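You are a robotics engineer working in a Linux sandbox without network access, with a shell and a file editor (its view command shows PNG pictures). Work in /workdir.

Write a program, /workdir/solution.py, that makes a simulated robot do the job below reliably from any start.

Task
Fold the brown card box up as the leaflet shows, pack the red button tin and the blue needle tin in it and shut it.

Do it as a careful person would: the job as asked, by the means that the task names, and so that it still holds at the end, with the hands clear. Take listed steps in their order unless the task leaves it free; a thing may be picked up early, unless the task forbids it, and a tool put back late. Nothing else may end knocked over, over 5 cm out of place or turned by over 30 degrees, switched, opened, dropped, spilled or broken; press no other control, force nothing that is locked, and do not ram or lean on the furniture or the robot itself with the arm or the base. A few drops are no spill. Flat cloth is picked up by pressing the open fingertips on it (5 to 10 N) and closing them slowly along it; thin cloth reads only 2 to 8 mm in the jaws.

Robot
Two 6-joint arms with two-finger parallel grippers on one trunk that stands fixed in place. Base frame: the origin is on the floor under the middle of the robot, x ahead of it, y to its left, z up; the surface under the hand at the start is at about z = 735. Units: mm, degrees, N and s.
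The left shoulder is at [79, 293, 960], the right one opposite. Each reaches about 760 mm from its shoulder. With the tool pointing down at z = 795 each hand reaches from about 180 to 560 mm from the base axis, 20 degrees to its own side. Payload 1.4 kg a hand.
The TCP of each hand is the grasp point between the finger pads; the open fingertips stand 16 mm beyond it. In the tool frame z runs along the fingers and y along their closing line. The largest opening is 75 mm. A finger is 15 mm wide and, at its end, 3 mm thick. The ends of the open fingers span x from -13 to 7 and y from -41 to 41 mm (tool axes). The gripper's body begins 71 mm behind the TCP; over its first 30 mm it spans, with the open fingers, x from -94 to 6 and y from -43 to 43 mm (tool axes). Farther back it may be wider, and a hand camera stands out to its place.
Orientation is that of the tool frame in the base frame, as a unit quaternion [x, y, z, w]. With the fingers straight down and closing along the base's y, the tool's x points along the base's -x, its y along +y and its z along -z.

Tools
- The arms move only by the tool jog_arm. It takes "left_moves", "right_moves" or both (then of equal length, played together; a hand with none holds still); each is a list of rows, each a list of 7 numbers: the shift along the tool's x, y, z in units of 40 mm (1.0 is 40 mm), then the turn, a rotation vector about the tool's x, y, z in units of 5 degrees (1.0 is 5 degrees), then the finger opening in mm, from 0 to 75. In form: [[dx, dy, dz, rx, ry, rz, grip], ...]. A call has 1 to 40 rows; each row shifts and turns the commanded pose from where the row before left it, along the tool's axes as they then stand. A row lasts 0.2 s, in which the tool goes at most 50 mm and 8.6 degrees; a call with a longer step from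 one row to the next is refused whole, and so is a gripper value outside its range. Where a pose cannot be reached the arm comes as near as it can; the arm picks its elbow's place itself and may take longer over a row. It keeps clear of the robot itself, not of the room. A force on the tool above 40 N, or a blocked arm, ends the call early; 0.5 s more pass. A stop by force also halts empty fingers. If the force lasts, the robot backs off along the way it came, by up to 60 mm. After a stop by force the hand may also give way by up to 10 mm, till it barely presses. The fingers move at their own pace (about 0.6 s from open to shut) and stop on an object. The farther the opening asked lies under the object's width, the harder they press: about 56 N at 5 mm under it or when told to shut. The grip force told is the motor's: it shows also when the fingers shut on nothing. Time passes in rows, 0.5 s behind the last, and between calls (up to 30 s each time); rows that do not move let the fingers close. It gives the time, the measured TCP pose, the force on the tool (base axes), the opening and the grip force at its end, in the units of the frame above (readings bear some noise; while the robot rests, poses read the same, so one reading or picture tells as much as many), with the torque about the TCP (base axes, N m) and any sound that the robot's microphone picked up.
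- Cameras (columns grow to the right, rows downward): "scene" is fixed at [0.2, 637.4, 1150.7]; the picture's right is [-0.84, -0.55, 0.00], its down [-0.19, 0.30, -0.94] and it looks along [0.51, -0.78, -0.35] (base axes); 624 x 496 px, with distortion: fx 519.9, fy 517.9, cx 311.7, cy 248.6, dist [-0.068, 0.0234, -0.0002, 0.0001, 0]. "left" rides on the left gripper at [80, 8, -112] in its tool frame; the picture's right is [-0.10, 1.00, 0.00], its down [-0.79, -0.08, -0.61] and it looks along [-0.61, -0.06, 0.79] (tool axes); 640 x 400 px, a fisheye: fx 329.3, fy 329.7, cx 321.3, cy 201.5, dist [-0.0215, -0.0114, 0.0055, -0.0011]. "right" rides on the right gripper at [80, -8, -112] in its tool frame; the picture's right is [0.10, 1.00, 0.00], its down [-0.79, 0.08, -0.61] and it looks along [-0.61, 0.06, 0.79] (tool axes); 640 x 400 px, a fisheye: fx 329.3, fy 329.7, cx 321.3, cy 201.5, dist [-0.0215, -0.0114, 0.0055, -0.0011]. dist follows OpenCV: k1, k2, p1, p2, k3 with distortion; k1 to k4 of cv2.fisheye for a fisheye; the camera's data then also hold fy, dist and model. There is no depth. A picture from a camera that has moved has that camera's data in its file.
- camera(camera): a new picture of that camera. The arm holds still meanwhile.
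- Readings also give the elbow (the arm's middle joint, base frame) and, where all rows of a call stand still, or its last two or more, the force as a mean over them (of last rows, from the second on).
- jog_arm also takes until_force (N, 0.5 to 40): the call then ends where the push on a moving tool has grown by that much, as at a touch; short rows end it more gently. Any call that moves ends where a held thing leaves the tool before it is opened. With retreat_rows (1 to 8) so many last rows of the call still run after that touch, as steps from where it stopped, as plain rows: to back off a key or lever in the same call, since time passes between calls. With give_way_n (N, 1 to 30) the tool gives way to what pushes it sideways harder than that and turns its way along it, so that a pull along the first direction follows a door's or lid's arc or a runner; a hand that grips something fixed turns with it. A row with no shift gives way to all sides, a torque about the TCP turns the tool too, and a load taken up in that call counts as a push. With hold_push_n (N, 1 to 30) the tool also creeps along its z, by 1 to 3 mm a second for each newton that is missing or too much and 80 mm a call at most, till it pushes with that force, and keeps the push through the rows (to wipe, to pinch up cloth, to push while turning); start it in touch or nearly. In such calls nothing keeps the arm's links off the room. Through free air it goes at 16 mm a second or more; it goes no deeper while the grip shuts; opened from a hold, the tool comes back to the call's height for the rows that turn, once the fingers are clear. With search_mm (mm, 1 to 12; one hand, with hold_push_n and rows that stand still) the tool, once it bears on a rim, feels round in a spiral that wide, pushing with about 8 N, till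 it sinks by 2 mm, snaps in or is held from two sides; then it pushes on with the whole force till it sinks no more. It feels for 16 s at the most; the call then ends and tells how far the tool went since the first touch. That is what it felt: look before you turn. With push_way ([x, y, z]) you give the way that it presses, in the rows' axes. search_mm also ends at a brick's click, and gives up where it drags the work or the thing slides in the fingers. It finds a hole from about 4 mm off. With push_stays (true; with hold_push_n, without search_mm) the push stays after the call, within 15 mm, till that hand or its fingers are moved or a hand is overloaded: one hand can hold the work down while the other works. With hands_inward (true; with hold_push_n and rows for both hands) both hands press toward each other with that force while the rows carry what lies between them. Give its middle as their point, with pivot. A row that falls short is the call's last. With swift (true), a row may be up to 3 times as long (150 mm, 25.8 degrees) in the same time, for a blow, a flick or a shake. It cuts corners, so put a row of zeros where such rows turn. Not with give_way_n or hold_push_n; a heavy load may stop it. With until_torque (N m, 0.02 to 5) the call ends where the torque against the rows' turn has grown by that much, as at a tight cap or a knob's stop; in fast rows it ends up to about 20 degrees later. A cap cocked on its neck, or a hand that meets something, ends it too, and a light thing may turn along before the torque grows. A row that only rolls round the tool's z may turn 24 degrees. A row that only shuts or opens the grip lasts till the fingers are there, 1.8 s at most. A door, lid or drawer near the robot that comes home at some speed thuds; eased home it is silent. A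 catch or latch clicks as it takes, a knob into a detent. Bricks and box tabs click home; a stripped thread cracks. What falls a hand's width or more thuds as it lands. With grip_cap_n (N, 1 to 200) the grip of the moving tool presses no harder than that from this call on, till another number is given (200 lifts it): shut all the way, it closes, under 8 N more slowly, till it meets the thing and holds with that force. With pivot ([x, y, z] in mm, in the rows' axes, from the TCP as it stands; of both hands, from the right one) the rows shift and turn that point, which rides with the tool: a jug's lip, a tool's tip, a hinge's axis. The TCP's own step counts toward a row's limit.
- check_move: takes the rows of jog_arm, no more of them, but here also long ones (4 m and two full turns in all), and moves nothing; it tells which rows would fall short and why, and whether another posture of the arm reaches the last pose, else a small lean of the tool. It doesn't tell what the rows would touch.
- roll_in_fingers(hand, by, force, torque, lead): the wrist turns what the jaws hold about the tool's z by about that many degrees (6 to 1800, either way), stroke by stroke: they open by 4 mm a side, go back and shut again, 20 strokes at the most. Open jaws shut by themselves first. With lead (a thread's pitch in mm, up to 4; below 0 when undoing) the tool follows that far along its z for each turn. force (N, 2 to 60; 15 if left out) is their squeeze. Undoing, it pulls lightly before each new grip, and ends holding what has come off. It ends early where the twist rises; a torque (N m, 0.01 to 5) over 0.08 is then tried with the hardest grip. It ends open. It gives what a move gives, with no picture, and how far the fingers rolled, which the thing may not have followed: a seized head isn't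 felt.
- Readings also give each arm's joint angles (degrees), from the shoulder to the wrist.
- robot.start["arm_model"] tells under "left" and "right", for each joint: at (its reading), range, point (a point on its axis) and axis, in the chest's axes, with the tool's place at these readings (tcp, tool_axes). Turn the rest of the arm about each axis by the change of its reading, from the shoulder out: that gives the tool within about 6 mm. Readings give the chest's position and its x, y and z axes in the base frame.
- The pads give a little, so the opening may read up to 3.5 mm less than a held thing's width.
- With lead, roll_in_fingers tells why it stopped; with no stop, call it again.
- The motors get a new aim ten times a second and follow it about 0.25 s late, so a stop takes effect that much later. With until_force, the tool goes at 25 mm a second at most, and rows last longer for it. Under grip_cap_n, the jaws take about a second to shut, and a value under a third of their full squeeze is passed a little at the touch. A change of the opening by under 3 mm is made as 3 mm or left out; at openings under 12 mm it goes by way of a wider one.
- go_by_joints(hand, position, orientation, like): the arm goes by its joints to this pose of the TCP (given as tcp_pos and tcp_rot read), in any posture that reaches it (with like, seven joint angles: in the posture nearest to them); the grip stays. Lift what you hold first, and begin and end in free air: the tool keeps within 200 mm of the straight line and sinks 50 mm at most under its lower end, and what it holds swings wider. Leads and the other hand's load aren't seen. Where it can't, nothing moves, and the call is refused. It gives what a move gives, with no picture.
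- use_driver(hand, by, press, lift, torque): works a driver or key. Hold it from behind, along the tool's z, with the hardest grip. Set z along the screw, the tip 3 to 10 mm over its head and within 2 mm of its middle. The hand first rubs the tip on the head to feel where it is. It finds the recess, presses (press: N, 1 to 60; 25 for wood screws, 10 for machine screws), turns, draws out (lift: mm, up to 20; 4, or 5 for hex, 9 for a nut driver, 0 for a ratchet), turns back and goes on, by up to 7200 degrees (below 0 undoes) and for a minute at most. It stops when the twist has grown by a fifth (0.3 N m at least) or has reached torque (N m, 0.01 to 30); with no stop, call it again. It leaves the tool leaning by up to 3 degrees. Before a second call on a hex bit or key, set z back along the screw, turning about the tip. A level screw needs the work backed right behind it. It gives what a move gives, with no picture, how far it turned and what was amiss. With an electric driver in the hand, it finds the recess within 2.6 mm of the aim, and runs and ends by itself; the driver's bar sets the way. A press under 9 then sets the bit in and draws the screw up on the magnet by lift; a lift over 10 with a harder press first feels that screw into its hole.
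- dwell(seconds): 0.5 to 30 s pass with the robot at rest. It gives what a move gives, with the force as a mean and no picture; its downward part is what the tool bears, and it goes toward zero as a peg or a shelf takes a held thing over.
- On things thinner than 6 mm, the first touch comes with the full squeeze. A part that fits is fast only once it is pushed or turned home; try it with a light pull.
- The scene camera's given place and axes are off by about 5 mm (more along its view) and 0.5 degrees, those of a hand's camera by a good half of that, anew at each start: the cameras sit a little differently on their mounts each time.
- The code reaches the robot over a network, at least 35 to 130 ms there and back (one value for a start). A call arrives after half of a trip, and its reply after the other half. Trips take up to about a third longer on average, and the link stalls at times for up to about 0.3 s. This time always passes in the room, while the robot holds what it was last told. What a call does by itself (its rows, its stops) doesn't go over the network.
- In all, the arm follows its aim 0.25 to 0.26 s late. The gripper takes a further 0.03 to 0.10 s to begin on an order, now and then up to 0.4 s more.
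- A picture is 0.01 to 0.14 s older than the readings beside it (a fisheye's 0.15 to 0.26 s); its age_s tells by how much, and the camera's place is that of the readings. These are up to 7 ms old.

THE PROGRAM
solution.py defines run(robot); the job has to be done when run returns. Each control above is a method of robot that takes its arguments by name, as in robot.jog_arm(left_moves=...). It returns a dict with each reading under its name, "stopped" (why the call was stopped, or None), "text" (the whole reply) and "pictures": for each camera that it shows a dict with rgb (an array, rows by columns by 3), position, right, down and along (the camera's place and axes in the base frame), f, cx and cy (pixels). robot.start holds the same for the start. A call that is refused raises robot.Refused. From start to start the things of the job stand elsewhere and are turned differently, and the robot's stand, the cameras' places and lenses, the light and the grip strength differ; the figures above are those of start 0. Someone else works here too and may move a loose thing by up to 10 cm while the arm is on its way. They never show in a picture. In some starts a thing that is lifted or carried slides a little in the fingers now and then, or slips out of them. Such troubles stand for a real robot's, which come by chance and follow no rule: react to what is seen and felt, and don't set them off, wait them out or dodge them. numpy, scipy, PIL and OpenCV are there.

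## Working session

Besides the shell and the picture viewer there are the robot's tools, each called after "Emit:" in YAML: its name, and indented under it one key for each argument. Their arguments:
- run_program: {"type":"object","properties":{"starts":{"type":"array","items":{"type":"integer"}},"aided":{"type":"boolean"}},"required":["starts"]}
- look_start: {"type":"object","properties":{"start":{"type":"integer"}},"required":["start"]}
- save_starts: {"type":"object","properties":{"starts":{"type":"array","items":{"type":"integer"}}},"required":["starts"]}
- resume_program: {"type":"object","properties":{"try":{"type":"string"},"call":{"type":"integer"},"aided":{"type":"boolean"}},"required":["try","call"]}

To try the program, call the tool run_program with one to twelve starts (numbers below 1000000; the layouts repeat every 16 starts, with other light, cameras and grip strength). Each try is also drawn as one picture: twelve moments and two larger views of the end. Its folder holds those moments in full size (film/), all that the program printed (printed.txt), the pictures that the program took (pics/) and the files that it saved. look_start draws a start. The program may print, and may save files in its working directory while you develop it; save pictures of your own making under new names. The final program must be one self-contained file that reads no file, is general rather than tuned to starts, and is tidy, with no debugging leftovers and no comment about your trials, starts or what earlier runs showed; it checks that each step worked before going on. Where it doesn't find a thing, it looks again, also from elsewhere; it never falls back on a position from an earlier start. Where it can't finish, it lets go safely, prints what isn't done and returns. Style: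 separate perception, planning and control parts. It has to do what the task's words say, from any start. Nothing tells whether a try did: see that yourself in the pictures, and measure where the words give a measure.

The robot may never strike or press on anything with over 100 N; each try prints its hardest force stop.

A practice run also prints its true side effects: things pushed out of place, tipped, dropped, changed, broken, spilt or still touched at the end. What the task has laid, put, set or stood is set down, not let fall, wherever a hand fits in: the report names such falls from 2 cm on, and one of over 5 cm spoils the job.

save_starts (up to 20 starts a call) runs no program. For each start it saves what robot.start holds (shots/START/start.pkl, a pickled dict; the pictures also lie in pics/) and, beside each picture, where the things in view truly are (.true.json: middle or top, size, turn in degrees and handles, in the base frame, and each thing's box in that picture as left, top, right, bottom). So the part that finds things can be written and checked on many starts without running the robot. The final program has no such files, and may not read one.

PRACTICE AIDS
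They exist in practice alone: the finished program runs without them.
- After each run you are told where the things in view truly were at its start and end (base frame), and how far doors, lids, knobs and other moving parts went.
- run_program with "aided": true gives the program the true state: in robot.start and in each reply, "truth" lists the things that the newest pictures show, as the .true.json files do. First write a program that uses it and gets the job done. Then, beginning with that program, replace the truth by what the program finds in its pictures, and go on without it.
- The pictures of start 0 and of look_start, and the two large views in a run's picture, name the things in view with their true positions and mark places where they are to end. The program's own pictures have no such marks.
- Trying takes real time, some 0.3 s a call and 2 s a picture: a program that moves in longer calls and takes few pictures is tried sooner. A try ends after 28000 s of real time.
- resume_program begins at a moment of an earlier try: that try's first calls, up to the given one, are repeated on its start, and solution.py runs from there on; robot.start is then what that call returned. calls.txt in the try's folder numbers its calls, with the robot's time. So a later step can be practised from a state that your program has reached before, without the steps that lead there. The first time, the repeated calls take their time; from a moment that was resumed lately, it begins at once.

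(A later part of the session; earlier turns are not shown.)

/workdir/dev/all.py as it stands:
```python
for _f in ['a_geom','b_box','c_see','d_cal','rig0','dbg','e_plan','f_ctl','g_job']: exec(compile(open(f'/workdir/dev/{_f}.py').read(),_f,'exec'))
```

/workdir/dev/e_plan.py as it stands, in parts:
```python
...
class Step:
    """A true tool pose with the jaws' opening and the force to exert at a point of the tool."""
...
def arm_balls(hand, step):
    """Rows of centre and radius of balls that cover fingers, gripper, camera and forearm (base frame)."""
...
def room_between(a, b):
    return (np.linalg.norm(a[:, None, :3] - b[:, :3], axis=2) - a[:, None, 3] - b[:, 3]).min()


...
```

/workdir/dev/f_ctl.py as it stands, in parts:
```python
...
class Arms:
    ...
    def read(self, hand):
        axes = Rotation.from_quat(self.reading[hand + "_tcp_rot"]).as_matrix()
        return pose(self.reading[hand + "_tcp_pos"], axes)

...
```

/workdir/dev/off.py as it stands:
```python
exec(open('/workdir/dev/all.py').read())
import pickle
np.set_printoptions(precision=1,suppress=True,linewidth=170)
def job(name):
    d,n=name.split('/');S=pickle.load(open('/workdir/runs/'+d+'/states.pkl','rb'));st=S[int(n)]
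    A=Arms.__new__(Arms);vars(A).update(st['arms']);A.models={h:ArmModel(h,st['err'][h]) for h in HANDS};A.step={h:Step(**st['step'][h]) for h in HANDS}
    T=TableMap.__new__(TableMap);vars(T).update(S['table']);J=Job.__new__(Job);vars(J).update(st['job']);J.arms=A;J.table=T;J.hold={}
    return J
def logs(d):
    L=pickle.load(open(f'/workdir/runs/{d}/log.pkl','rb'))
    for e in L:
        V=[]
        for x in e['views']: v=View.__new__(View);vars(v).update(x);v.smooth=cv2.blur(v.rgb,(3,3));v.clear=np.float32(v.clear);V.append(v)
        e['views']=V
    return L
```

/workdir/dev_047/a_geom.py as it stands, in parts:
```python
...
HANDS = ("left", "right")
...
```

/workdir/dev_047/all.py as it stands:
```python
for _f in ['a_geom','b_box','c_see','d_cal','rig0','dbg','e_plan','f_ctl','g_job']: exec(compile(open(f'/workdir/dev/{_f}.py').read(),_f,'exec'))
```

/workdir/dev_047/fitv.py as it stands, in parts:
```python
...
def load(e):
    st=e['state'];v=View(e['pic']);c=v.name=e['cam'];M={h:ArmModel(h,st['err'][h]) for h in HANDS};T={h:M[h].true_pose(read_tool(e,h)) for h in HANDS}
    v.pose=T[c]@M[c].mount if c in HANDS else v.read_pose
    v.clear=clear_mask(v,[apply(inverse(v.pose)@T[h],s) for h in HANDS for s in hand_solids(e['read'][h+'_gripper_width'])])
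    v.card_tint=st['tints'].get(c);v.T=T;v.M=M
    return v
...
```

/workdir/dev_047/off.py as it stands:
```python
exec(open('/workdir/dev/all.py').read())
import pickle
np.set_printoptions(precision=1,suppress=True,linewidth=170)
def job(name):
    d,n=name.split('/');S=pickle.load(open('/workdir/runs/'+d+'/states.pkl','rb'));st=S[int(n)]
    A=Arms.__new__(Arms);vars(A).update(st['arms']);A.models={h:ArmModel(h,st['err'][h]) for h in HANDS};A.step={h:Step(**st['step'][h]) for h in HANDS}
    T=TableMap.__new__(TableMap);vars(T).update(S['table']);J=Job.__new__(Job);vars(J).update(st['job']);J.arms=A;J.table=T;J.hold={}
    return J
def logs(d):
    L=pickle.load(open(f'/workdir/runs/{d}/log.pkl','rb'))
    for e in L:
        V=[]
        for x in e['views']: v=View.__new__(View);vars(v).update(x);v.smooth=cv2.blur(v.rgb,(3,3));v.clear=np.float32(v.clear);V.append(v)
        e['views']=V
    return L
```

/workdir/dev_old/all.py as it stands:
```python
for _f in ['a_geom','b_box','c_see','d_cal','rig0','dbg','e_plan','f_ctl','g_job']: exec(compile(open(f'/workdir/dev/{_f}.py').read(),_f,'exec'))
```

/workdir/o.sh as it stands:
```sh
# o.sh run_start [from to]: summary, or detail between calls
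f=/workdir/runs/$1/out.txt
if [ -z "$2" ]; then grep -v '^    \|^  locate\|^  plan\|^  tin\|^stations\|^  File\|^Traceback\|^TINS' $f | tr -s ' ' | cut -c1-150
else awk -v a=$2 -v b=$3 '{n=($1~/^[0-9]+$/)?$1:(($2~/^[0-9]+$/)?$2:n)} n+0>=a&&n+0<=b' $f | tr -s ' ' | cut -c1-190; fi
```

```bash
cd /workdir && sh o.sh 056_start26 225 250 | grep -v 'tin\|locate' | cut -c1-150; echo; sh o.sh 056_start30 240 262 | grep -v 'tin\|locate' | cut -c1-150; echo; for s in 17 18 22 28 29 31; do echo == $s; grep -A2 'front=8[5-9] inner' runs/056_start$s/out.txt | head -2 | tr -s ' ' | cut -c1-150; n=$(grep -n 'click' runs/056_start$s/out.txt | head -1 | cut -d: -f2 | cut -c1-8); echo $n; done
```

```text
 225 l [-184.6 39.9 -1.2] e[-0.9 -0.1 0.8] F[-2 -2 8] 
 226 l [-180.8 38.2 -0.9] e[-2.8 -1.8 1.1] F[-9 -1 10] 
 227 l [-141. 40.9 76.9] e[ 1.7 0.9 -0.5] F[-7 -3 1] <438 4 736 y-55 t0> front=34 inner=13 lfe=80 ls=86 rs=86 top=14
 228 l [-153.2 40.7 89.3] e[ 0.6 0.7 -1.3] F[ 0 0 -3] front=9 inner=-1 lfe=78 top=-2
LOOK 233 t435 [433 4 y-55]<438 4 y-55> q0.79 front=8/9 top=0/-2
 plan l ease 54 z[ 0.5 0.3 -0.8]; hold [50. 0.] ease 28 apart 68 card -6 fing 1 z[-0.4 0.4 -0.8]
 239 r [55.8 0.2 -2.4] e[ 5.8 0.2 -2.4] F[ 2 3 20] <436 4 738 y-55 t1> front=4 lbe=72 rbe=71 rs=91
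 240 l [-73.4 41.7 84.2] e[4.3 1.7 3.8] F[-5 -1 0] <437 4 737 y-55 t0> front=5 inner=0 lbe=69 rbe=69 top=41
 241 l [-66. 36.5 19.1] e[-21.5 -3.5 -2.1] F[-2 -1 0] <437 4 736 y-55 t0> front=4
 242 l [-74.2 39.8 9.9] e[-2.7 -0.2 -0.1] F[-1 0 0] w2.3/25.7N <437 4 737 y-55 t0> lfe=89
 243 l [-73.8 39.5 10.1] e[-2.3 -0.5 0.1] F[-1 -1 0] w2.1/60.3N 
 244 l [-73.1 38.6 12.7] e[-0.4 -1.4 2.7] F[-5 0 7] w2.9/60.0N <437 4 739 y-55 t2> back=2 front=8 lfe=91
 245 l [-68.3 42. 12.9] e[5.2 2. 2.9] F[-12 0 15] w3.6/60.1N <440 4 740 y-57 t2> lfe=95 ls=88
 246 l [-66.4 44.7 12.8] e[7.9 4.7 2.8] F[-12 -1 18] w5.7/60.1N <442 4 740 y-58 t3> lfe=96
 247 l [-66.2 45.5 11.1] e[8.7 5.5 1.1] F[-13 0 18] w7.8/59.6N <443 4 740 y-59 t2>
 248 l [-74.2 40.2 9.3] e[-1.4 0.2 -0.7] F[ 4 1 -2] <443 4 736 y-59 t0> lbe=66 lfe=78 ls=90
 249 l [-68.7 39.6 27. ] e[ 2.8 -0.4 0. ] F[ 4 -1 0] w4.4/21.4N <441 5 736 y-57 t0> back=0 lfe=92
 250 l [-68.8 39.5 27. ] e[ 2.7 -0.5 0. ] F[5 0 0] w4.4/20.6N 

 240 l [-184.4 38.7 -1. ] e[-0.7 -1.3 1. ] F[ 1 2 14] 
 241 l [-180.7 37.7 -0.8] e[-2.7 -2.3 1.2] F[-11 -1 16] 
 242 l [-131.4 41.3 77. ] e[11.3 1.3 -0.4] F[-6 -2 0] <435 -10 736 y-57 t0> front=44 inner=10 lfe=80 ls=83 rfe=80 rs=83 top=12
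 243 l [-153.5 41.3 89.6] e[ 0.3 1.3 -1.1] F[ 4 1 -1] front=16 inner=0 lfe=77 rfe=77 top=1
LOOK 248 t457 [435 4 y-55]<436 -10 y-57> q0.80 front=16/16 top=1/1
 plan l ease 63 z[ 0.5 0.3 -0.8]; hold [50. 0.] ease 27 apart 68 card -4 fing 1 z[-0.4 0.4 -0.8]
 254 r [55.2 0.5 -1.6] e[ 5.2 0.5 -1.6] F[-1 -2 19] <434 -11 738 y-58 t1> front=10 lbe=71 rbe=70 rs=90
 255 l [-71.7 42.3 86. ] e[6. 2.3 5.6] F[-3 -2 1] <435 -11 736 y-58 t0> front=17 lbe=69 rfe=82 top=37
 256 l [-65.6 34.5 18.6] e[-21.2 -5.5 -2.7] F[ 2 1 -1] front=13 rbe=68
 257 l [-72. 38.3 9.1] e[-0.5 -1.7 -0.9] F[5 2 0] w2.4/27.5N lfe=91
 258 l [-72.4 39.5 9.3] e[-0.9 -0.5 -0.7] F[-2 -1 0] w2.1/53.4N <435 -11 737 y-58 t0>
 259 l [-70.6 37.7 11.5] e[ 2.1 -2.3 1.5] F[-8 -1 5] w2.6/53.2N <436 -11 738 y-59 t1> lfe=93
 260 l [-66.3 40.9 12.2] e[7.2 0.9 2.2] F[-11 -1 11] w3.2/52.6N <439 -11 739 y-60 t2> back=2 lfe=96
 261 l [-61.3 45.3 12.3] e[13. 5.3 2.3] F[-9 1 15] w4.3/52.9N <442 -11 740 y-62 t3> lfe=100
 262 l [-59.2 46.9 10.7] e[15.7 6.9 0.7] F[-11 2 16] w6.3/53.3N <443 -11 740 y-63 t2> lfe=102

== 17
 255 l [-74.2 41. 83.3] e[3.5 1. 2.9] F[-5 -3 0] <441 11 736 y-54 t0> front=89 inner=6 lfe=89 ls=82 rfe=89 rs=82 top=6
 256 l [-53. 40.5 20.3] e[-8.5 0.5 -0.9] F[-1 -2 3] w41.2/1.3N inner=48 ls=90 rs=90 top=97
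!! 259 [
== 18
 218 l [-72.5 41.9 84.2] e[5.2 1.9 3.8] F[-5 -2 1] front=88 inner=6 lfe=89 ls=82 rfe=89 rs=81 top=8
 219 l [-50.9 42. 22.2] e[-6.5 2. 0.9] F[3 1 4] inner=47 ls=90 rs=90 top=97
!! 224 [
== 22
 318 l [-69.4 40.2 27.5] e[8.3 0.2 5.5] F[1 1 8] w52.1/17.6N front=87 inner=63 top=52
 319 l [-73.3 40.8 8.5] e[-1.8 0.8 -1.5] F[3 2 0] w8.8/19.8N front=90 inner=110 top=70
!! 323 [
== 28
 255 l [-72.5 40.5 85.2] e[5.2 0.5 4.8] F[-6 -1 1] front=89 inner=6 lfe=90 ls=81 rfe=90 rs=82 top=7
 256 l [-43. 42.2 26.3] e[1.5 2.2 5.1] F[ 3 0 11] inner=95 lfe=92 ls=84 rfe=92 rs=84 top=36
!! 266 [
== 29
 322 l [-73.5 41.2 84.2] e[4.2 1.2 3.8] F[-4 -1 1] front=87 inner=6 lfe=89 rfe=89 rs=83 top=8
 323 l [-50.6 41.7 21.9] e[-6.1 1.7 0.7] F[4 1 4] inner=46 ls=90 rs=90 top=97
!! 327 [
== 31
!! 266 [
```

```bash
cd /workdir && sh o.sh 056_start18 | tail -9 | sed 's/top=85[^ ]* inner=95[^ ]*//' | cut -c1-130; n=$(grep -n 'flap=' runs/056_start18/out.txt | head -1 | cut -d: -f1); sed -n "$((n-7)),\$p" runs/056_start18/out.txt | grep -v ' tin ' | tr -s ' ' | sed 's/top=85[^ ]* inner=95[^ ]*//' | cut -c1-140 | head -52
```

```text
folding up the back wall: the box is not where it was
LOOK 464 t975 [403 54 y-70]<411 68 y-67> q0.73 back=6/8 lid=0/-3
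folding up the back wall: the box is not where it was
LOOK 479 t1010 [407 47 y-71]<415 61 y-68> q0.71 back=7/8 lid=0/-3
folding up the back wall: the box is not where it was
LOOK 494 t1046 [411 40 y-72]<419 54 y-69> q0.73 back=6/8 lid=0/-3
<run_path>.Unfinished: folding up the back wall

real 1456 cpu 229
 plan r ease 67 z[-0.2 0.3 -1. ]; hold [140. 0.] ease 25 apart 49 card 13 fing 14 z[ 0.4 0.1 -0.9]
 locate 360 r [ 7.3 -1.6 -0.9 0. ] 110/145
 locate 361 l [ 8.9 1.2 2. -0.2] 60/93
 362 l [134.9 -0.3 -2.5] e[-5.1 -0.3 -2.5] F[-1 0 14] 
 363 r [308.8 -1.4 -1.6] e[-0.2 -1.4 0.4] F[-1 3 5] 
 364 r [297.7 -0.8 -2. ] e[-2.9 -0.8 0. ] F[12 4 5] 
 365 r [292.5 -0.4 22. ] e[-0.6 -0.4 -1.1] F[ 7 -2 2] flap=35
 366 r [306.1 -3. 33.7] e[-0.3 -3. -2.7] F[-1 -1 -2] flap=12
 367 r [309.5 -0.6 11.8] e[ 0.5 -0.6 0. ] F[ 2 5 -1] w35.0/0.0N 
 368 r [309.3 -1.1 -1.5] e[ 0.3 -1.1 0.7] F[-1 -4 4] 
 369 r [296.4 -2. -0.8] e[-4.7 -2. 1.4] F[11 4 3] 
 370 r [256.3 -1.8 28.1] e[-5.1 -1.8 0.5] F[4 2 1] flap=104
 372 r [292.3 -1.7 19. ] e[-1.1 -1.7 -2.1] F[ 0 -2 -1] flap=60
LOOK 377 t776 [404 62 y-68]<411 75 y-65> q0.62 flap=57/60
 plan r ease 64 z[-0.4 0. -0.9]; hold [20. 0.] ease 11 apart 26 card -1 fing 1 z[ 0.6 -0.1 -0.8]
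 locate 381 r [ 5.9 -2.7 -1.1 1. ] 126/180
 locate 382 l [ 4.5 0.8 -0.6 -0.1] 132/219
 383 l [17.8 8.5 -0.2] e[-2.2 8.5 -0.2] F[-4 -5 26] <416 71 738 y-65 t1>
 384 r [194.9 -72.2 15.7] e[-0.4 -0.8 -0.3] F[ 0 2 -1] w2.4/25.3N <416 71 737 y-66 t1> rw=88
 385 r [153.6 -70.2 89.6] e[ 1.7 1.2 -0.3] F[ 4 -4 0] w2.4/26.0N <417 71 737 y-66 t0> back=36 lid=12
 387 r [140.8 -71.6 115.1] e[ 0.6 -0.2 -2.5] F[ 1 0 -2] back=9 lid=-2
LOOK 392 t810 [410 56 y-68]<417 71 y-66> q0.65 back=6/9 lid=2/-2 rw=87/88
 plan r ease 31 z[-0.6 0.3 -0.8]; hold [-20. 0.] ease 30 apart 42 card 7 fing 9 z[ 0.6 -0.1 -0.8]
 locate 396 r [ 0.9 10.9 1.8 -0.1] 63/235
folding up the back wall: the box is not where it was
LOOK 407 t846 [413 49 y-69]<422 64 y-67> q0.67 back=7/9 lid=0/-3 flap=39/21
 plan r ease 38 z[-0.6 0.3 -0.8]; hold [-20. 0.] ease 30 apart 43 card 11 fing 9 z[ 0.6 -0.1 -0.8]
 locate 411 r [ 6.1 9.6 3.6 -0.3] 69/252
folding up the back wall: the box is not where it was
LOOK 422 t881 [418 42 y-70]<426 57 y-68> q0.72 back=5/8 lid=0/-3 flap=29/20
 plan r ease 42 z[-0.6 0.3 -0.8]; hold [-20. 0.] ease 30 apart 43 card 11 fing 9 z[ 0.6 -0.1 -0.8]
 locate 426 r [20. 8.3 -7.9 -3.2] 85/200
folding up the back wall: the box is not where it was
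LOOK 437 t917 [422 35 y-72]<430 50 y-69> q0.73 back=6/8 lid=0/-3 flap=23/19
 locate 441 l [ 1.8 3.9 2.5 -0.7] 91/155
 442 l [ 0.3 77.8 26.6] e[0.3 1.3 0.6] F[-4 -3 0] w2.6/14.3N <434 50 738 y-70 t1>
 443 l [-36.6 61.5 24.9] e[-1.4 -1.4 -3.1] F[ 4 4 -2] w2.6/14.5N <407 75 737 y-67 t1>
 444 l [-37. 62.3 24.3] e[-1.9 -0.5 -1.7] F[-2 -1 0] <407 75 736 y-66 t0>
LOOK 449 t950 [400 62 y-69]<407 75 y-66> q0.71
 plan r ease 40 z[-0.6 0.3 -0.8]; hold [-20. 0.] ease 30 apart 42 card 11 fing 9 z[ 0.6 -0.1 -0.8]
 locate 453 r [ 0.7 5. 5.9 -0.4] 63/210
folding up the back wall: the box is not where it was
LOOK 464 t975 [403 54 y-70]<411 68 y-67> q0.73 back=6/8 lid=0/-3
 plan r ease 40 z[-0.6 0.3 -0.8]; hold [-20. 0.] ease 30 apart 43 card 11 fing 9 z[ 0.6 -0.1 -0.8]
 locate 468 r [ 2.6 6.1 3.2 -0.3] 72/206
folding up the back wall: the box is not where it was
LOOK 479 t1010 [407 47 y-71]<415 61 y-68> q0.71 back=7/8 lid=0/-3
 plan r ease 38 z[-0.6 0.3 -0.8]; hold [-20. 0.] ease 30 apart 43 card 11 fing 9 z[ 0.6 -0.1 -0.8]
 locate 483 r [ 2. 4.6 2.9 -0. ] 70/209
folding up the back wall: the box is not where it was
LOOK 494 t1046 [411 40 y-72]<419 54 y-69> q0.73 back=6/8 lid=0/-3
Traceback (most recent call last):
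```

```bash
cd /workdir && sed -i 's/| tr -s . . | cut -c1-150/| tr -s " " | sed "s,top=85[^ ]* inner=95[^ ]* *,," | cut -c1-140/; s/| tr -s . . | cut -c1-190/| grep -v " tin " | tr -s " " | sed "s,top=85[^ ]* inner=95[^ ]* *,," | cut -c1-170/' o.sh && sh o.sh 056_start29 | tail -14; n=$(grep -n 'carry red' runs/056_start29/out.txt | tail -1 | cut -d: -f1); sed -n "$((n+10)),\$p" runs/056_start29/out.txt | grep -v ' tin ' | tr -s ' ' | sed 's/top=85[^ ]* inner=95[^ ]*//' | cut -c1-150 | head -36
```

```text
LOOK 579 t1150 [415 40 y-68]<414 44 y-68> q0.65 back=52/50 lid=45/45 flap=63/65 lbe=95/90 rbe=96/89
shutting the box: the right arm has no room
LOOK 590 t1180 [409 47 y-68]<414 44 y-68> q0.66 back=50/50 lid=46/45 flap=62/65 rbe=90/89
shutting the box: the right arm has no room
LOOK 601 t1206 [409 46 y-68]<414 44 y-68> q0.59 back=51/50 lid=45/45 flap=64/65
shutting the box: the right arm has no room
LOOK 612 t1230 [410 45 y-68]<414 44 y-68> q0.59 back=51/50 lid=44/45 flap=64/65
shutting the box: the right arm has no room
LOOK 623 t1255 [409 45 y-68]<414 44 y-68> q0.62 back=52/50 lid=43/45 flap=65/65 rw=94/89
shutting the box: the right arm has no room
LOOK 634 t1277 [409 45 y-68]<414 44 y-68> q0.65 back=50/50 lid=46/45 flap=51/65
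<run_path>.Unfinished: shutting the box

real 1791 cpu 287
TINS 555
 locate 559 r [ 4.8 1. -5.8 0.6] 53/70
 locate 560 l [ 3.8 2.8 -2.6 -0.4] 125/236
 561 l [-75.1 -1.9 49.8] e[-0.1 -1.9 -0.7] F[-1 0 13] <411 50 736 y-67 t0>
 562 r [ 42.4 -1.2 152.4] e[-1.8 -1.2 -0.1] F[2 4 1] <411 50 737 y-67 t0> back=91 lid=19
 563 r [25.5 0.3 91.5] e[-2.6 0.3 2. ] F[ 1 -5 4] <411 50 736 y-67 t0> lid=52
 564 l [-114.9 1.2 60.2] e[ 0.1 1.2 -0.3] F[ 2 2 -3] 
 565 r [16.2 0.2 72.5] e[-1.6 0.2 0.5] F[ 0 -1 3] lid=73
 566 l [-92.8 -1.5 98.6] e[-0.8 -1.5 -0. ] F[-4 -2 2] 
 567 l [-59.6 0.1 76.8] e[0.6 0.1 3. ] F[-12 0 8] r [17.6 0.5 71.4] e[-0.2 0.5 -0.6] F[5 2 4] <413 48 736 y-67 t0> back=86 flap=75 lbe=89 lid=79 rbe=8
!! 568 ['stopped in row 7 (left hand): the force on the tool passed its limit at 45 N (the readings are from after the stop); the commanded pose is no
shutting the box: a move fell short (stopped in row 7 (left hand): the force on the tool passed its limit at 45 N (the readings are from after the sto
LOOK 579 t1150 [415 40 y-68]<414 44 y-68> q0.65 back=52/50 lid=45/45 flap=63/65 lbe=95/90 rbe=96/89
shutting the box: the right arm has no room
LOOK 590 t1180 [409 47 y-68]<414 44 y-68> q0.66 back=50/50 lid=46/45 flap=62/65 rbe=90/89
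shutting the box: the right arm has no room
LOOK 601 t1206 [409 46 y-68]<414 44 y-68> q0.59 back=51/50 lid=45/45 flap=64/65
shutting the box: the right arm has no room
LOOK 612 t1230 [410 45 y-68]<414 44 y-68> q0.59 back=51/50 lid=44/45 flap=64/65
shutting the box: the right arm has no room
LOOK 623 t1255 [409 45 y-68]<414 44 y-68> q0.62 back=52/50 lid=43/45 flap=65/65 rw=94/89
shutting the box: the right arm has no room
LOOK 634 t1277 [409 45 y-68]<414 44 y-68> q0.65 back=50/50 lid=46/45 flap=51/65
Traceback (most recent call last):
 File "solution.py", line 1942, in shut
 self.fold("shutting the box", "lid", lambda tries: is_shut(self.folds, 12), self.close_lid,
 ~~~~~~~~~^^^^^^^^^^^^^^^^^^^^^^^^^^^^^^^^^^^^^^^^^^^^^^^^^^^^^^^^^^^^^^^^^^^^^^^^^^^^^^^^^^
 File "solution.py", line 1769, in fold
 insist(what, done, attempt, self.recover, lambda: self.look([expected, before, *others]))
 ~~~~~~^^^^^^^^^^^^^^^^^^^^^^^^^^^^^^^^^^^^^^^^^^^^^^^^^^^^^^^^^^^^^^^^^^^^^^^^^^^^^^^^^^^
 File "solution.py", line 1733, in insist
 raise Unfinished(what)
<run_path>.Unfinished: shutting the box
```

```bash
cd /workdir && for r in 047_start0 047_start7 048_start4 048_start9 055_start3 056_start17 056_start22 056_start28 056_start31; do echo == $r; n=$(grep -n '^TINS' runs/$r/out.txt | tail -1 | cut -d: -f1); sed -n "$((n+1)),$((n+2))p;$((n+7))p;$((n+9)),$((n+10))p" runs/$r/out.txt | sed 's/<[^>]*>//; s/ [lr]be=[0-9]*//g; s/ r \[.*F\[\([^]]*\)\]/ rF[\1]/' | tr -s ' ' | cut -c1-110 | paste -sd'|' | sed 's/locate [0-9]* //g'; done; sh o.sh 056_start22 | grep -v LOOK
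```

```text
== 047_start0
 r [ 4.5 0.2 1.4 -1.5] 48/75| l [ 0.1 3.4 -4.4 -0.8] 147/233| 506 rF[0 2 3] lid=65| 508 l [-56.1 -0.3 78.4] e[ 4.2 -0.3 4.6] F[-3 -3 2] rF[2 1 2] back=88 flap=102 lid=71| 509 l [-59. 1.7 56. ] e[6.9 1.7 6.3] F[ 0 -1 3] rF[ 2 -4 2] back=86 flap=100 lid=78
== 047_start7
 r [-1.3 0.9 1.4 -0.1] 40/77| l [ 0.5 0.4 -2.2 -0.9] 149/238| 498 rF[1 0 4] lid=66| 500 l [-58.2 -0.2 76. ] e[ 2. -0.2 2.2] F[-6 -3 2] rF[ 2 -3 2] back=89 flap=111 lid=70| 501 l [-61.1 0.1 55.3] e[4.7 0.1 5.7] F[-2 0 2] rF[ 3 -3 0] back=86 flap=107 lid=81
== 048_start4
 r [ 0.7 0.5 3.8 -0.1] 45/81| l [ 2.1 2.6 -4. -1.1] 137/222| 473 rF[ 1 -3 3] lid=67| 475 l [-57.2 -0.1 75.2] e[ 3. -0.1 1.3] F[-5 -3 2] rF[3 1 2] flap=109| 476 l [-58.8 0.2 53.2] e[7.1 0.2 3.5] F[-1 -2 3] rF[ 3 -4 3] back=89 lid=76
== 048_start9
 r [ 8.1 -0.7 2.1 -1.3] 44/70| l [ 1.7 1.3 -4.6 -0.6] 149/241| 502 rF[ 1 -2 3] lid=64| 504 l [-54.4 0.7 78.9] e[5.8 0.7 5.1] F[-4 -2 2] rF[2 1 1] back=86 flap=98 lid=73| 505 l [-59.5 1.9 55. ] e[6.4 1.9 5.4] F[0 0 2] rF[ 2 -4 2] lid=76
== 055_start3
 r [ 3.5 1.2 2.4 -1.5] 49/76| l [ 2.3 0.6 -3.9 -0.6] 151/240| 530 rF[ 1 -3 2] lid=66| 532 l [-58. -1. 76.1] e[ 2.2 -1. 2.3] F[-4 -1 4] rF[ 2 -2 2] back=88 flap=103 lid=72| 533 l [-60.9 0.2 54.2] e[4.9 0.2 4.5] F[-2 -2 2] rF[ 1 -3 3] flap=101 lid=79
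== 056_start17
 r [ 6.4 -0.6 1.5 -0.5] 59/82| l [ 2.8 3. -4.8 -0.4] 138/228| 497 rF[0 0 3] lid=63| 499 l [-56. 0.4 78.1] e[4.2 0.4 4.3] F[-2 0 2] rF[2 0 2] back=88 flap=102 lid=70| 500 l [-58.8 1.6 55.9] e[7. 1.6 6.2] F[-1 0 2] rF[ 3 -3 3] lid=75
== 056_start22
 r [ 7.9 1.3 2.6 -1.7] 47/73| l [ 4.4 1.7 -2.5 -1.1] 134/227| 566 rF[ 0 -4 2] lid=64| 568 l [-57.1 -0.8 76.6] e[ 3.2 -0.8 2.8] F[-4 -1 1] rF[1 2 0] back=87 flap=102 lid=72| 569 l [-59. 0.9 54.1] e[6.8 0.9 4.4] F[-1 -1 3] rF[1 2 3] lid=76
== 056_start28
 r [ 9.2 1.2 -0.3 -1.5] 48/70| l [ 2.2 -0.5 -3.3 -0.7] 128/234| 545 rF[ 1 -1 4] lid=65| 547 l [-57.2 -0.1 79.3] e[ 3. -0.1 5.5] F[-4 -2 2] rF[1 1 2] flap=104 lid=68| 548 l [-59.4 1.2 55.7] e[6.5 1.2 6. ] F[-1 0 3] rF[ 2 -4 2] back=87 lid=76
== 056_start31
 r [ 6.7 -3.8 0.7 -0.8] 66/85| l [ 3.8 -2. -3.3 -0.7] 132/230| 546 rF[ 0 -1 4] lid=64| 548 l [-56.8 -0.1 77.9] e[ 3.4 -0.1 4.1] F[-5 -2 2] rF[ 1 -3 0] back=88 flap=105 lid=70| 549 l [-60.2 1.2 55.7] e[5.7 1.2 6. ] F[-2 -1 2] rF[2 4 2] lid=76
 carry blue [ 300. -265. 734.4]
 haul [ 376. -192. 768.] [ 340. -234. 768.] [ 308. -251. 768.] [ 295. -255. 768.] [ 300. -265. 768.]
 carry red [370. 330. 734.4]
 haul [371. 280. 768.] [371. 293. 768.] [371. 305. 768.] [371. 317. 768.] [371. 330. 768.]
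!! 299 ['stopped in row 3 (left hand): the force on the tool passed its limit at 45 N (the readings are from after the stop); the commanded 
locking the front wall: a move fell short (stopped in row 3 (left hand): the force on the tool passed its limit at 45 N (the readings are fr
!! 323 ['heard: click, click']
!! 324 ['stopped in row 2 (right hand): the force on the tool passed its limit at 40 N (the readings are from after the stop); the commanded
locking the front wall: a move fell short (stopped in row 2 (right hand): the force on the tool passed its limit at 40 N (the readings are f
 carry blue [378.5 49.6 737.4]
 haul [ 298. -262. 768.] [ 284. -228. 768.] [ 284. -169. 768.] [281. -89. 768.] [274. 25. 768.]
 carry red [436.3 71.8 737.4]
 haul [369. 331. 768.] [368. 295. 768.] [365. 259. 768.] [361. 224. 768.] [355. 190. 768.]
DONE
real 1725 cpu 228
```

```bash
cd /workdir && sh o.sh 056_start22 283 325 | grep -v locate | sed 's/ [lr]be=[0-9]*//g' | cut -c1-140; sh o.sh 056_start31 249 267 | grep -v locate | sed 's/<[^>]*>//' | cut -c1-130
```

```text
 283 l [-71.2 38.6 24. ] e[ 3.7 -1.4 -3. ] F[-10 -2 10] w6.6/56.2N <447 1 737 y-61 t0>
 284 l [-74.9 39.7 24.9] e[-2.1 -0.3 -2.1] F[ 5 1 -1] <447 1 736 y-61 t0> lfe=84
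 285 l [-74. 40.3 67.2] e[-1.7 0.3 -2.8] F[ 1 0 -2] 
LOOK 290 t562 [438 8 y-60]<445 2 y-61> q0.75 front=18/14 top=9/7 inner=0/12 ls=91/91 lfe=84/84/64 rs=90/89/66
 plan l ease 66 z[ 0.5 0.3 -0.8]; hold [50. 0.] ease 20 apart 39 card 1 fing 3 z[-0.5 0.5 -0.7]
 296 r [51.3 -5.4 -4.5] e[ 1.3 -5.4 -4.5] F[ 0 1 16] <445 2 736 y-61 t0>
 297 l [-73.2 41.9 84.1] e[4.5 1.9 3.7] F[-6 -2 2] front=74 inner=26 lfe=88 ls=88 rfe=87 rs=83 top=21
 298 l [-51.1 41.1 37.3] e[-6.6 1.1 16. ] F[ 3 -2 34] front=81 inner=42 rfe=88 rs=86 top=67
!! 299 ['stopped in row 3 (left hand): the force on the tool passed its limit at 45 N (the readings are from after the stop); the commanded 
locking the front wall: a move fell short (stopped in row 3 (left hand): the force on the tool passed its limit at 45 N (the readings are fr
LOOK 310 t622 [448 -13 y-62]<455 -19 y-63> q0.75 front=46/46 top=39/38 inner=20/20 rfe=78/85
 plan l ease 31 z[ 0.6 0.3 -0.8]; hold [50. 0.] ease 20 apart 38 card 3 fing 6 z[-0.5 0.5 -0.7]
 316 r [50.9 -5.9 -3.3] e[ 0.9 -5.9 -3.3] F[ 0 0 19] <455 -19 736 y-63 t0> front=46 inner=20 lfe=85 rfe=85 rs=88 top=38
 317 l [-76. 39.8 41.8] e[ 1.1 -0.2 1.8] F[-10 -3 3] front=90 lfe=90 rfe=90
 318 l [-69.4 40.2 27.5] e[8.3 0.2 5.5] F[1 1 8] w52.1/17.6N front=87 inner=63 top=52
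 319 l [-73.3 40.8 8.5] e[-1.8 0.8 -1.5] F[3 2 0] w8.8/19.8N front=90 inner=110 top=70
 320 l [-73.1 40.5 8.4] e[-1.6 0.5 -1.6] F[-2 -1 0] w8.4/56.2N 
 321 l [-72.4 39.5 12. ] e[ 0.3 -0.5 2. ] F[-8 0 7] w8.8/55.9N <455 -19 739 y-63 t2> back=2 inner=109 top=71
 322 l [-71.9 39.7 14.3] e[ 1.6 -0.3 4.3] F[-10 -1 14] w10.1/55.9N <456 -20 741 y-63 t3> inner=106 top=74
!! 323 ['heard: click, click']
 323 l [-72.2 40.2 14. ] e[2.1 0.2 4. ] F[-12 -1 18] w12.6/56.0N <457 -20 741 y-64 t4> back=4 inner=100 top=81
!! 324 ['stopped in row 2 (right hand): the force on the tool passed its limit at 40 N (the readings are from after the stop); the commanded
locking the front wall: a move fell short (stopped in row 2 (right hand): the force on the tool passed its limit at 40 N (the readings are f
 254 r [51.4 -3.1 -2.5] e[ 1.4 -3.1 -2.5] F[-1 1 17]  ls=84
 255 l [-72.9 41.3 83.1] e[4.8 1.3 2.7] F[-6 -1 2] front=90 inner=6 lfe=90 ls=80 rfe=90 rs=80 top=8
 256 l [-48. 41.9 21.1] e[-3.5 1.9 -0.2] F[1 1 5] w41.5/1.3N inner=98 lbe=76 ls=85 rs=85 top=44
 257 l [-74.6 41.6 10.3] e[-3.1 1.6 0.3] F[2 1 7] w8.5/37.8N inner=122 ls=88 rs=88 top=57
 258 l [-74.6 41.3 10.1] e[-3.1 1.3 0.1] F[-1 0 4] w8.5/37.5N 
 259 l [-73.9 40.7 11.1] e[-1.2 0.7 1.1] F[-10 0 10] w9.9/45.6N  inner=119 top=60
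 260 l [-73.7 40.9 13.6] e[-0.2 0.9 3.6] F[-12 0 16] w11.6/56.9N  back=2 inner=114 top=66
 261 l [-74.1 41.1 13.3] e[0.2 1.1 3.3] F[-13 0 19] w14.6/59.9N  inner=108 top=73
 262 l [-74.5 41.2 11.3] e[0.4 1.2 1.3] F[-13 1 18] w17.0/60.2N  inner=105 top=75
 263 l [-74. 39.6 7.4] e[-1.1 -0.4 -2.6] F[ 3 1 -1]  back=0 top=72
 264 l [-71.3 39.4 24.2] e[ 0.2 -0.6 -2.8] F[6 2 0] w10.5/28.7N inner=107
 265 l [-72.3 39.2 24. ] e[-0.8 -0.8 -3. ] F[8 2 0] w10.2/54.5N 
!! 266 ['heard: click, click']
 266 l [-71.9 36.6 26.7] e[ 0.8 -3.4 -0.3] F[-7 -1 6] w9.2/50.0N  inner=101 top=79
 267 l [-74.3 39. 24.4] e[-1.4 -1. -2.6] F[ 4 2 -1]  top=78
```

```bash
cd /workdir && sh o.sh 056_start26 281 291 | grep -v locate | sed 's/ [lr]be=[0-9]*//g' | cut -c1-130; grep -h '^!!' runs/056_start*/out.txt | grep -v click | cut -c1-90; sed -n '323,325p' runs/056_start22/calls.txt | cut -c1-400; cat > /tmp/t.py <<'E'
exec(open('/workdir/dev/off.py').read())
for r,ns in (('056_start22',(320,322,323)),('056_start26',(288,289))):
    S=pickle.load(open(f'/workdir/runs/{r}/states.pkl','rb'))
    for n in ns:
        J=job(f'{r}/{n}');A=J.arms
        print(r,n,round(room_between(*[arm_balls(h,A.step[h]) for h in HANDS])),round(room_between(*[arm_balls(h,Step(A.ordered[h],0)) for h in HANDS])))
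E
python3 /tmp/t.py
```

```text
 281 r [49.3 -5.1 -3.2] e[-0.7 -5.1 -3.2] F[ 0 -1 19] <443 10 736 y-60 t0>
 282 l [-71.5 41. 86.5] e[6.2 1. 6.1] F[-3 -2 1] front=11 rs=88
 283 l [-63.8 35.9 18.8] e[-19.3 -4.1 -2.5] F[-5 -4 1] 
 284 l [-76.1 40.3 8.3] e[-4.6 0.3 -1.7] F[-4 -1 0] w2.3/25.2N <444 10 737 y-60 t0> lfe=90
 285 l [-76.2 40.4 8.1] e[-4.7 0.4 -1.9] F[-5 -1 0] w2.1/60.0N 
 286 l [-72.9 41.1 11.8] e[-0.2 1.1 1.8] F[-9 -1 6] w2.6/59.9N <445 9 739 y-61 t2> back=2 lfe=93
 287 l [-67.3 45.6 12.3] e[6.2 5.6 2.3] F[-10 -1 13] w3.1/59.8N <449 9 740 y-63 t3> lfe=96
 288 l [-64.5 47.7 13.1] e[9.8 7.7 3.1] F[-13 0 18] w4.7/59.7N <451 8 741 y-64 t3> lfe=98
 289 l [-63.5 48.2 14.2] e[11.4 8.2 4.2] F[-14 1 23] w6.0/59.7N <452 8 742 y-65 t4> back=4
!! 290 ['stopped in row 2 (right hand): the force on the tool passed its limit at 40 N (the readings are from after the stop); the
locking the front wall: a move fell short (stopped in row 2 (right hand): the force on the tool passed its limit at 40 N (the read
!! 299 ['stopped in row 3 (left hand): the force on the tool passed its limit at 45 N (the
!! 324 ['stopped in row 2 (right hand): the force on the tool passed its limit at 40 N (th
!! 290 ['stopped in row 2 (right hand): the force on the tool passed its limit at 40 N (th
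!! 316 ['stopped in row 2 (right hand): the force on the tool passed its limit at 40 N (th
!! 568 ['stopped in row 7 (left hand): the force on the tool passed its limit at 45 N (the
323 678.6 s jog_arm
324 679.5 s jog_arm
325 681.6 s jog_arm
056_start22 320 58 65
056_start22 322 43 51
056_start22 323 31 45
056_start26 288 30 53
056_start26 289 21 49
```

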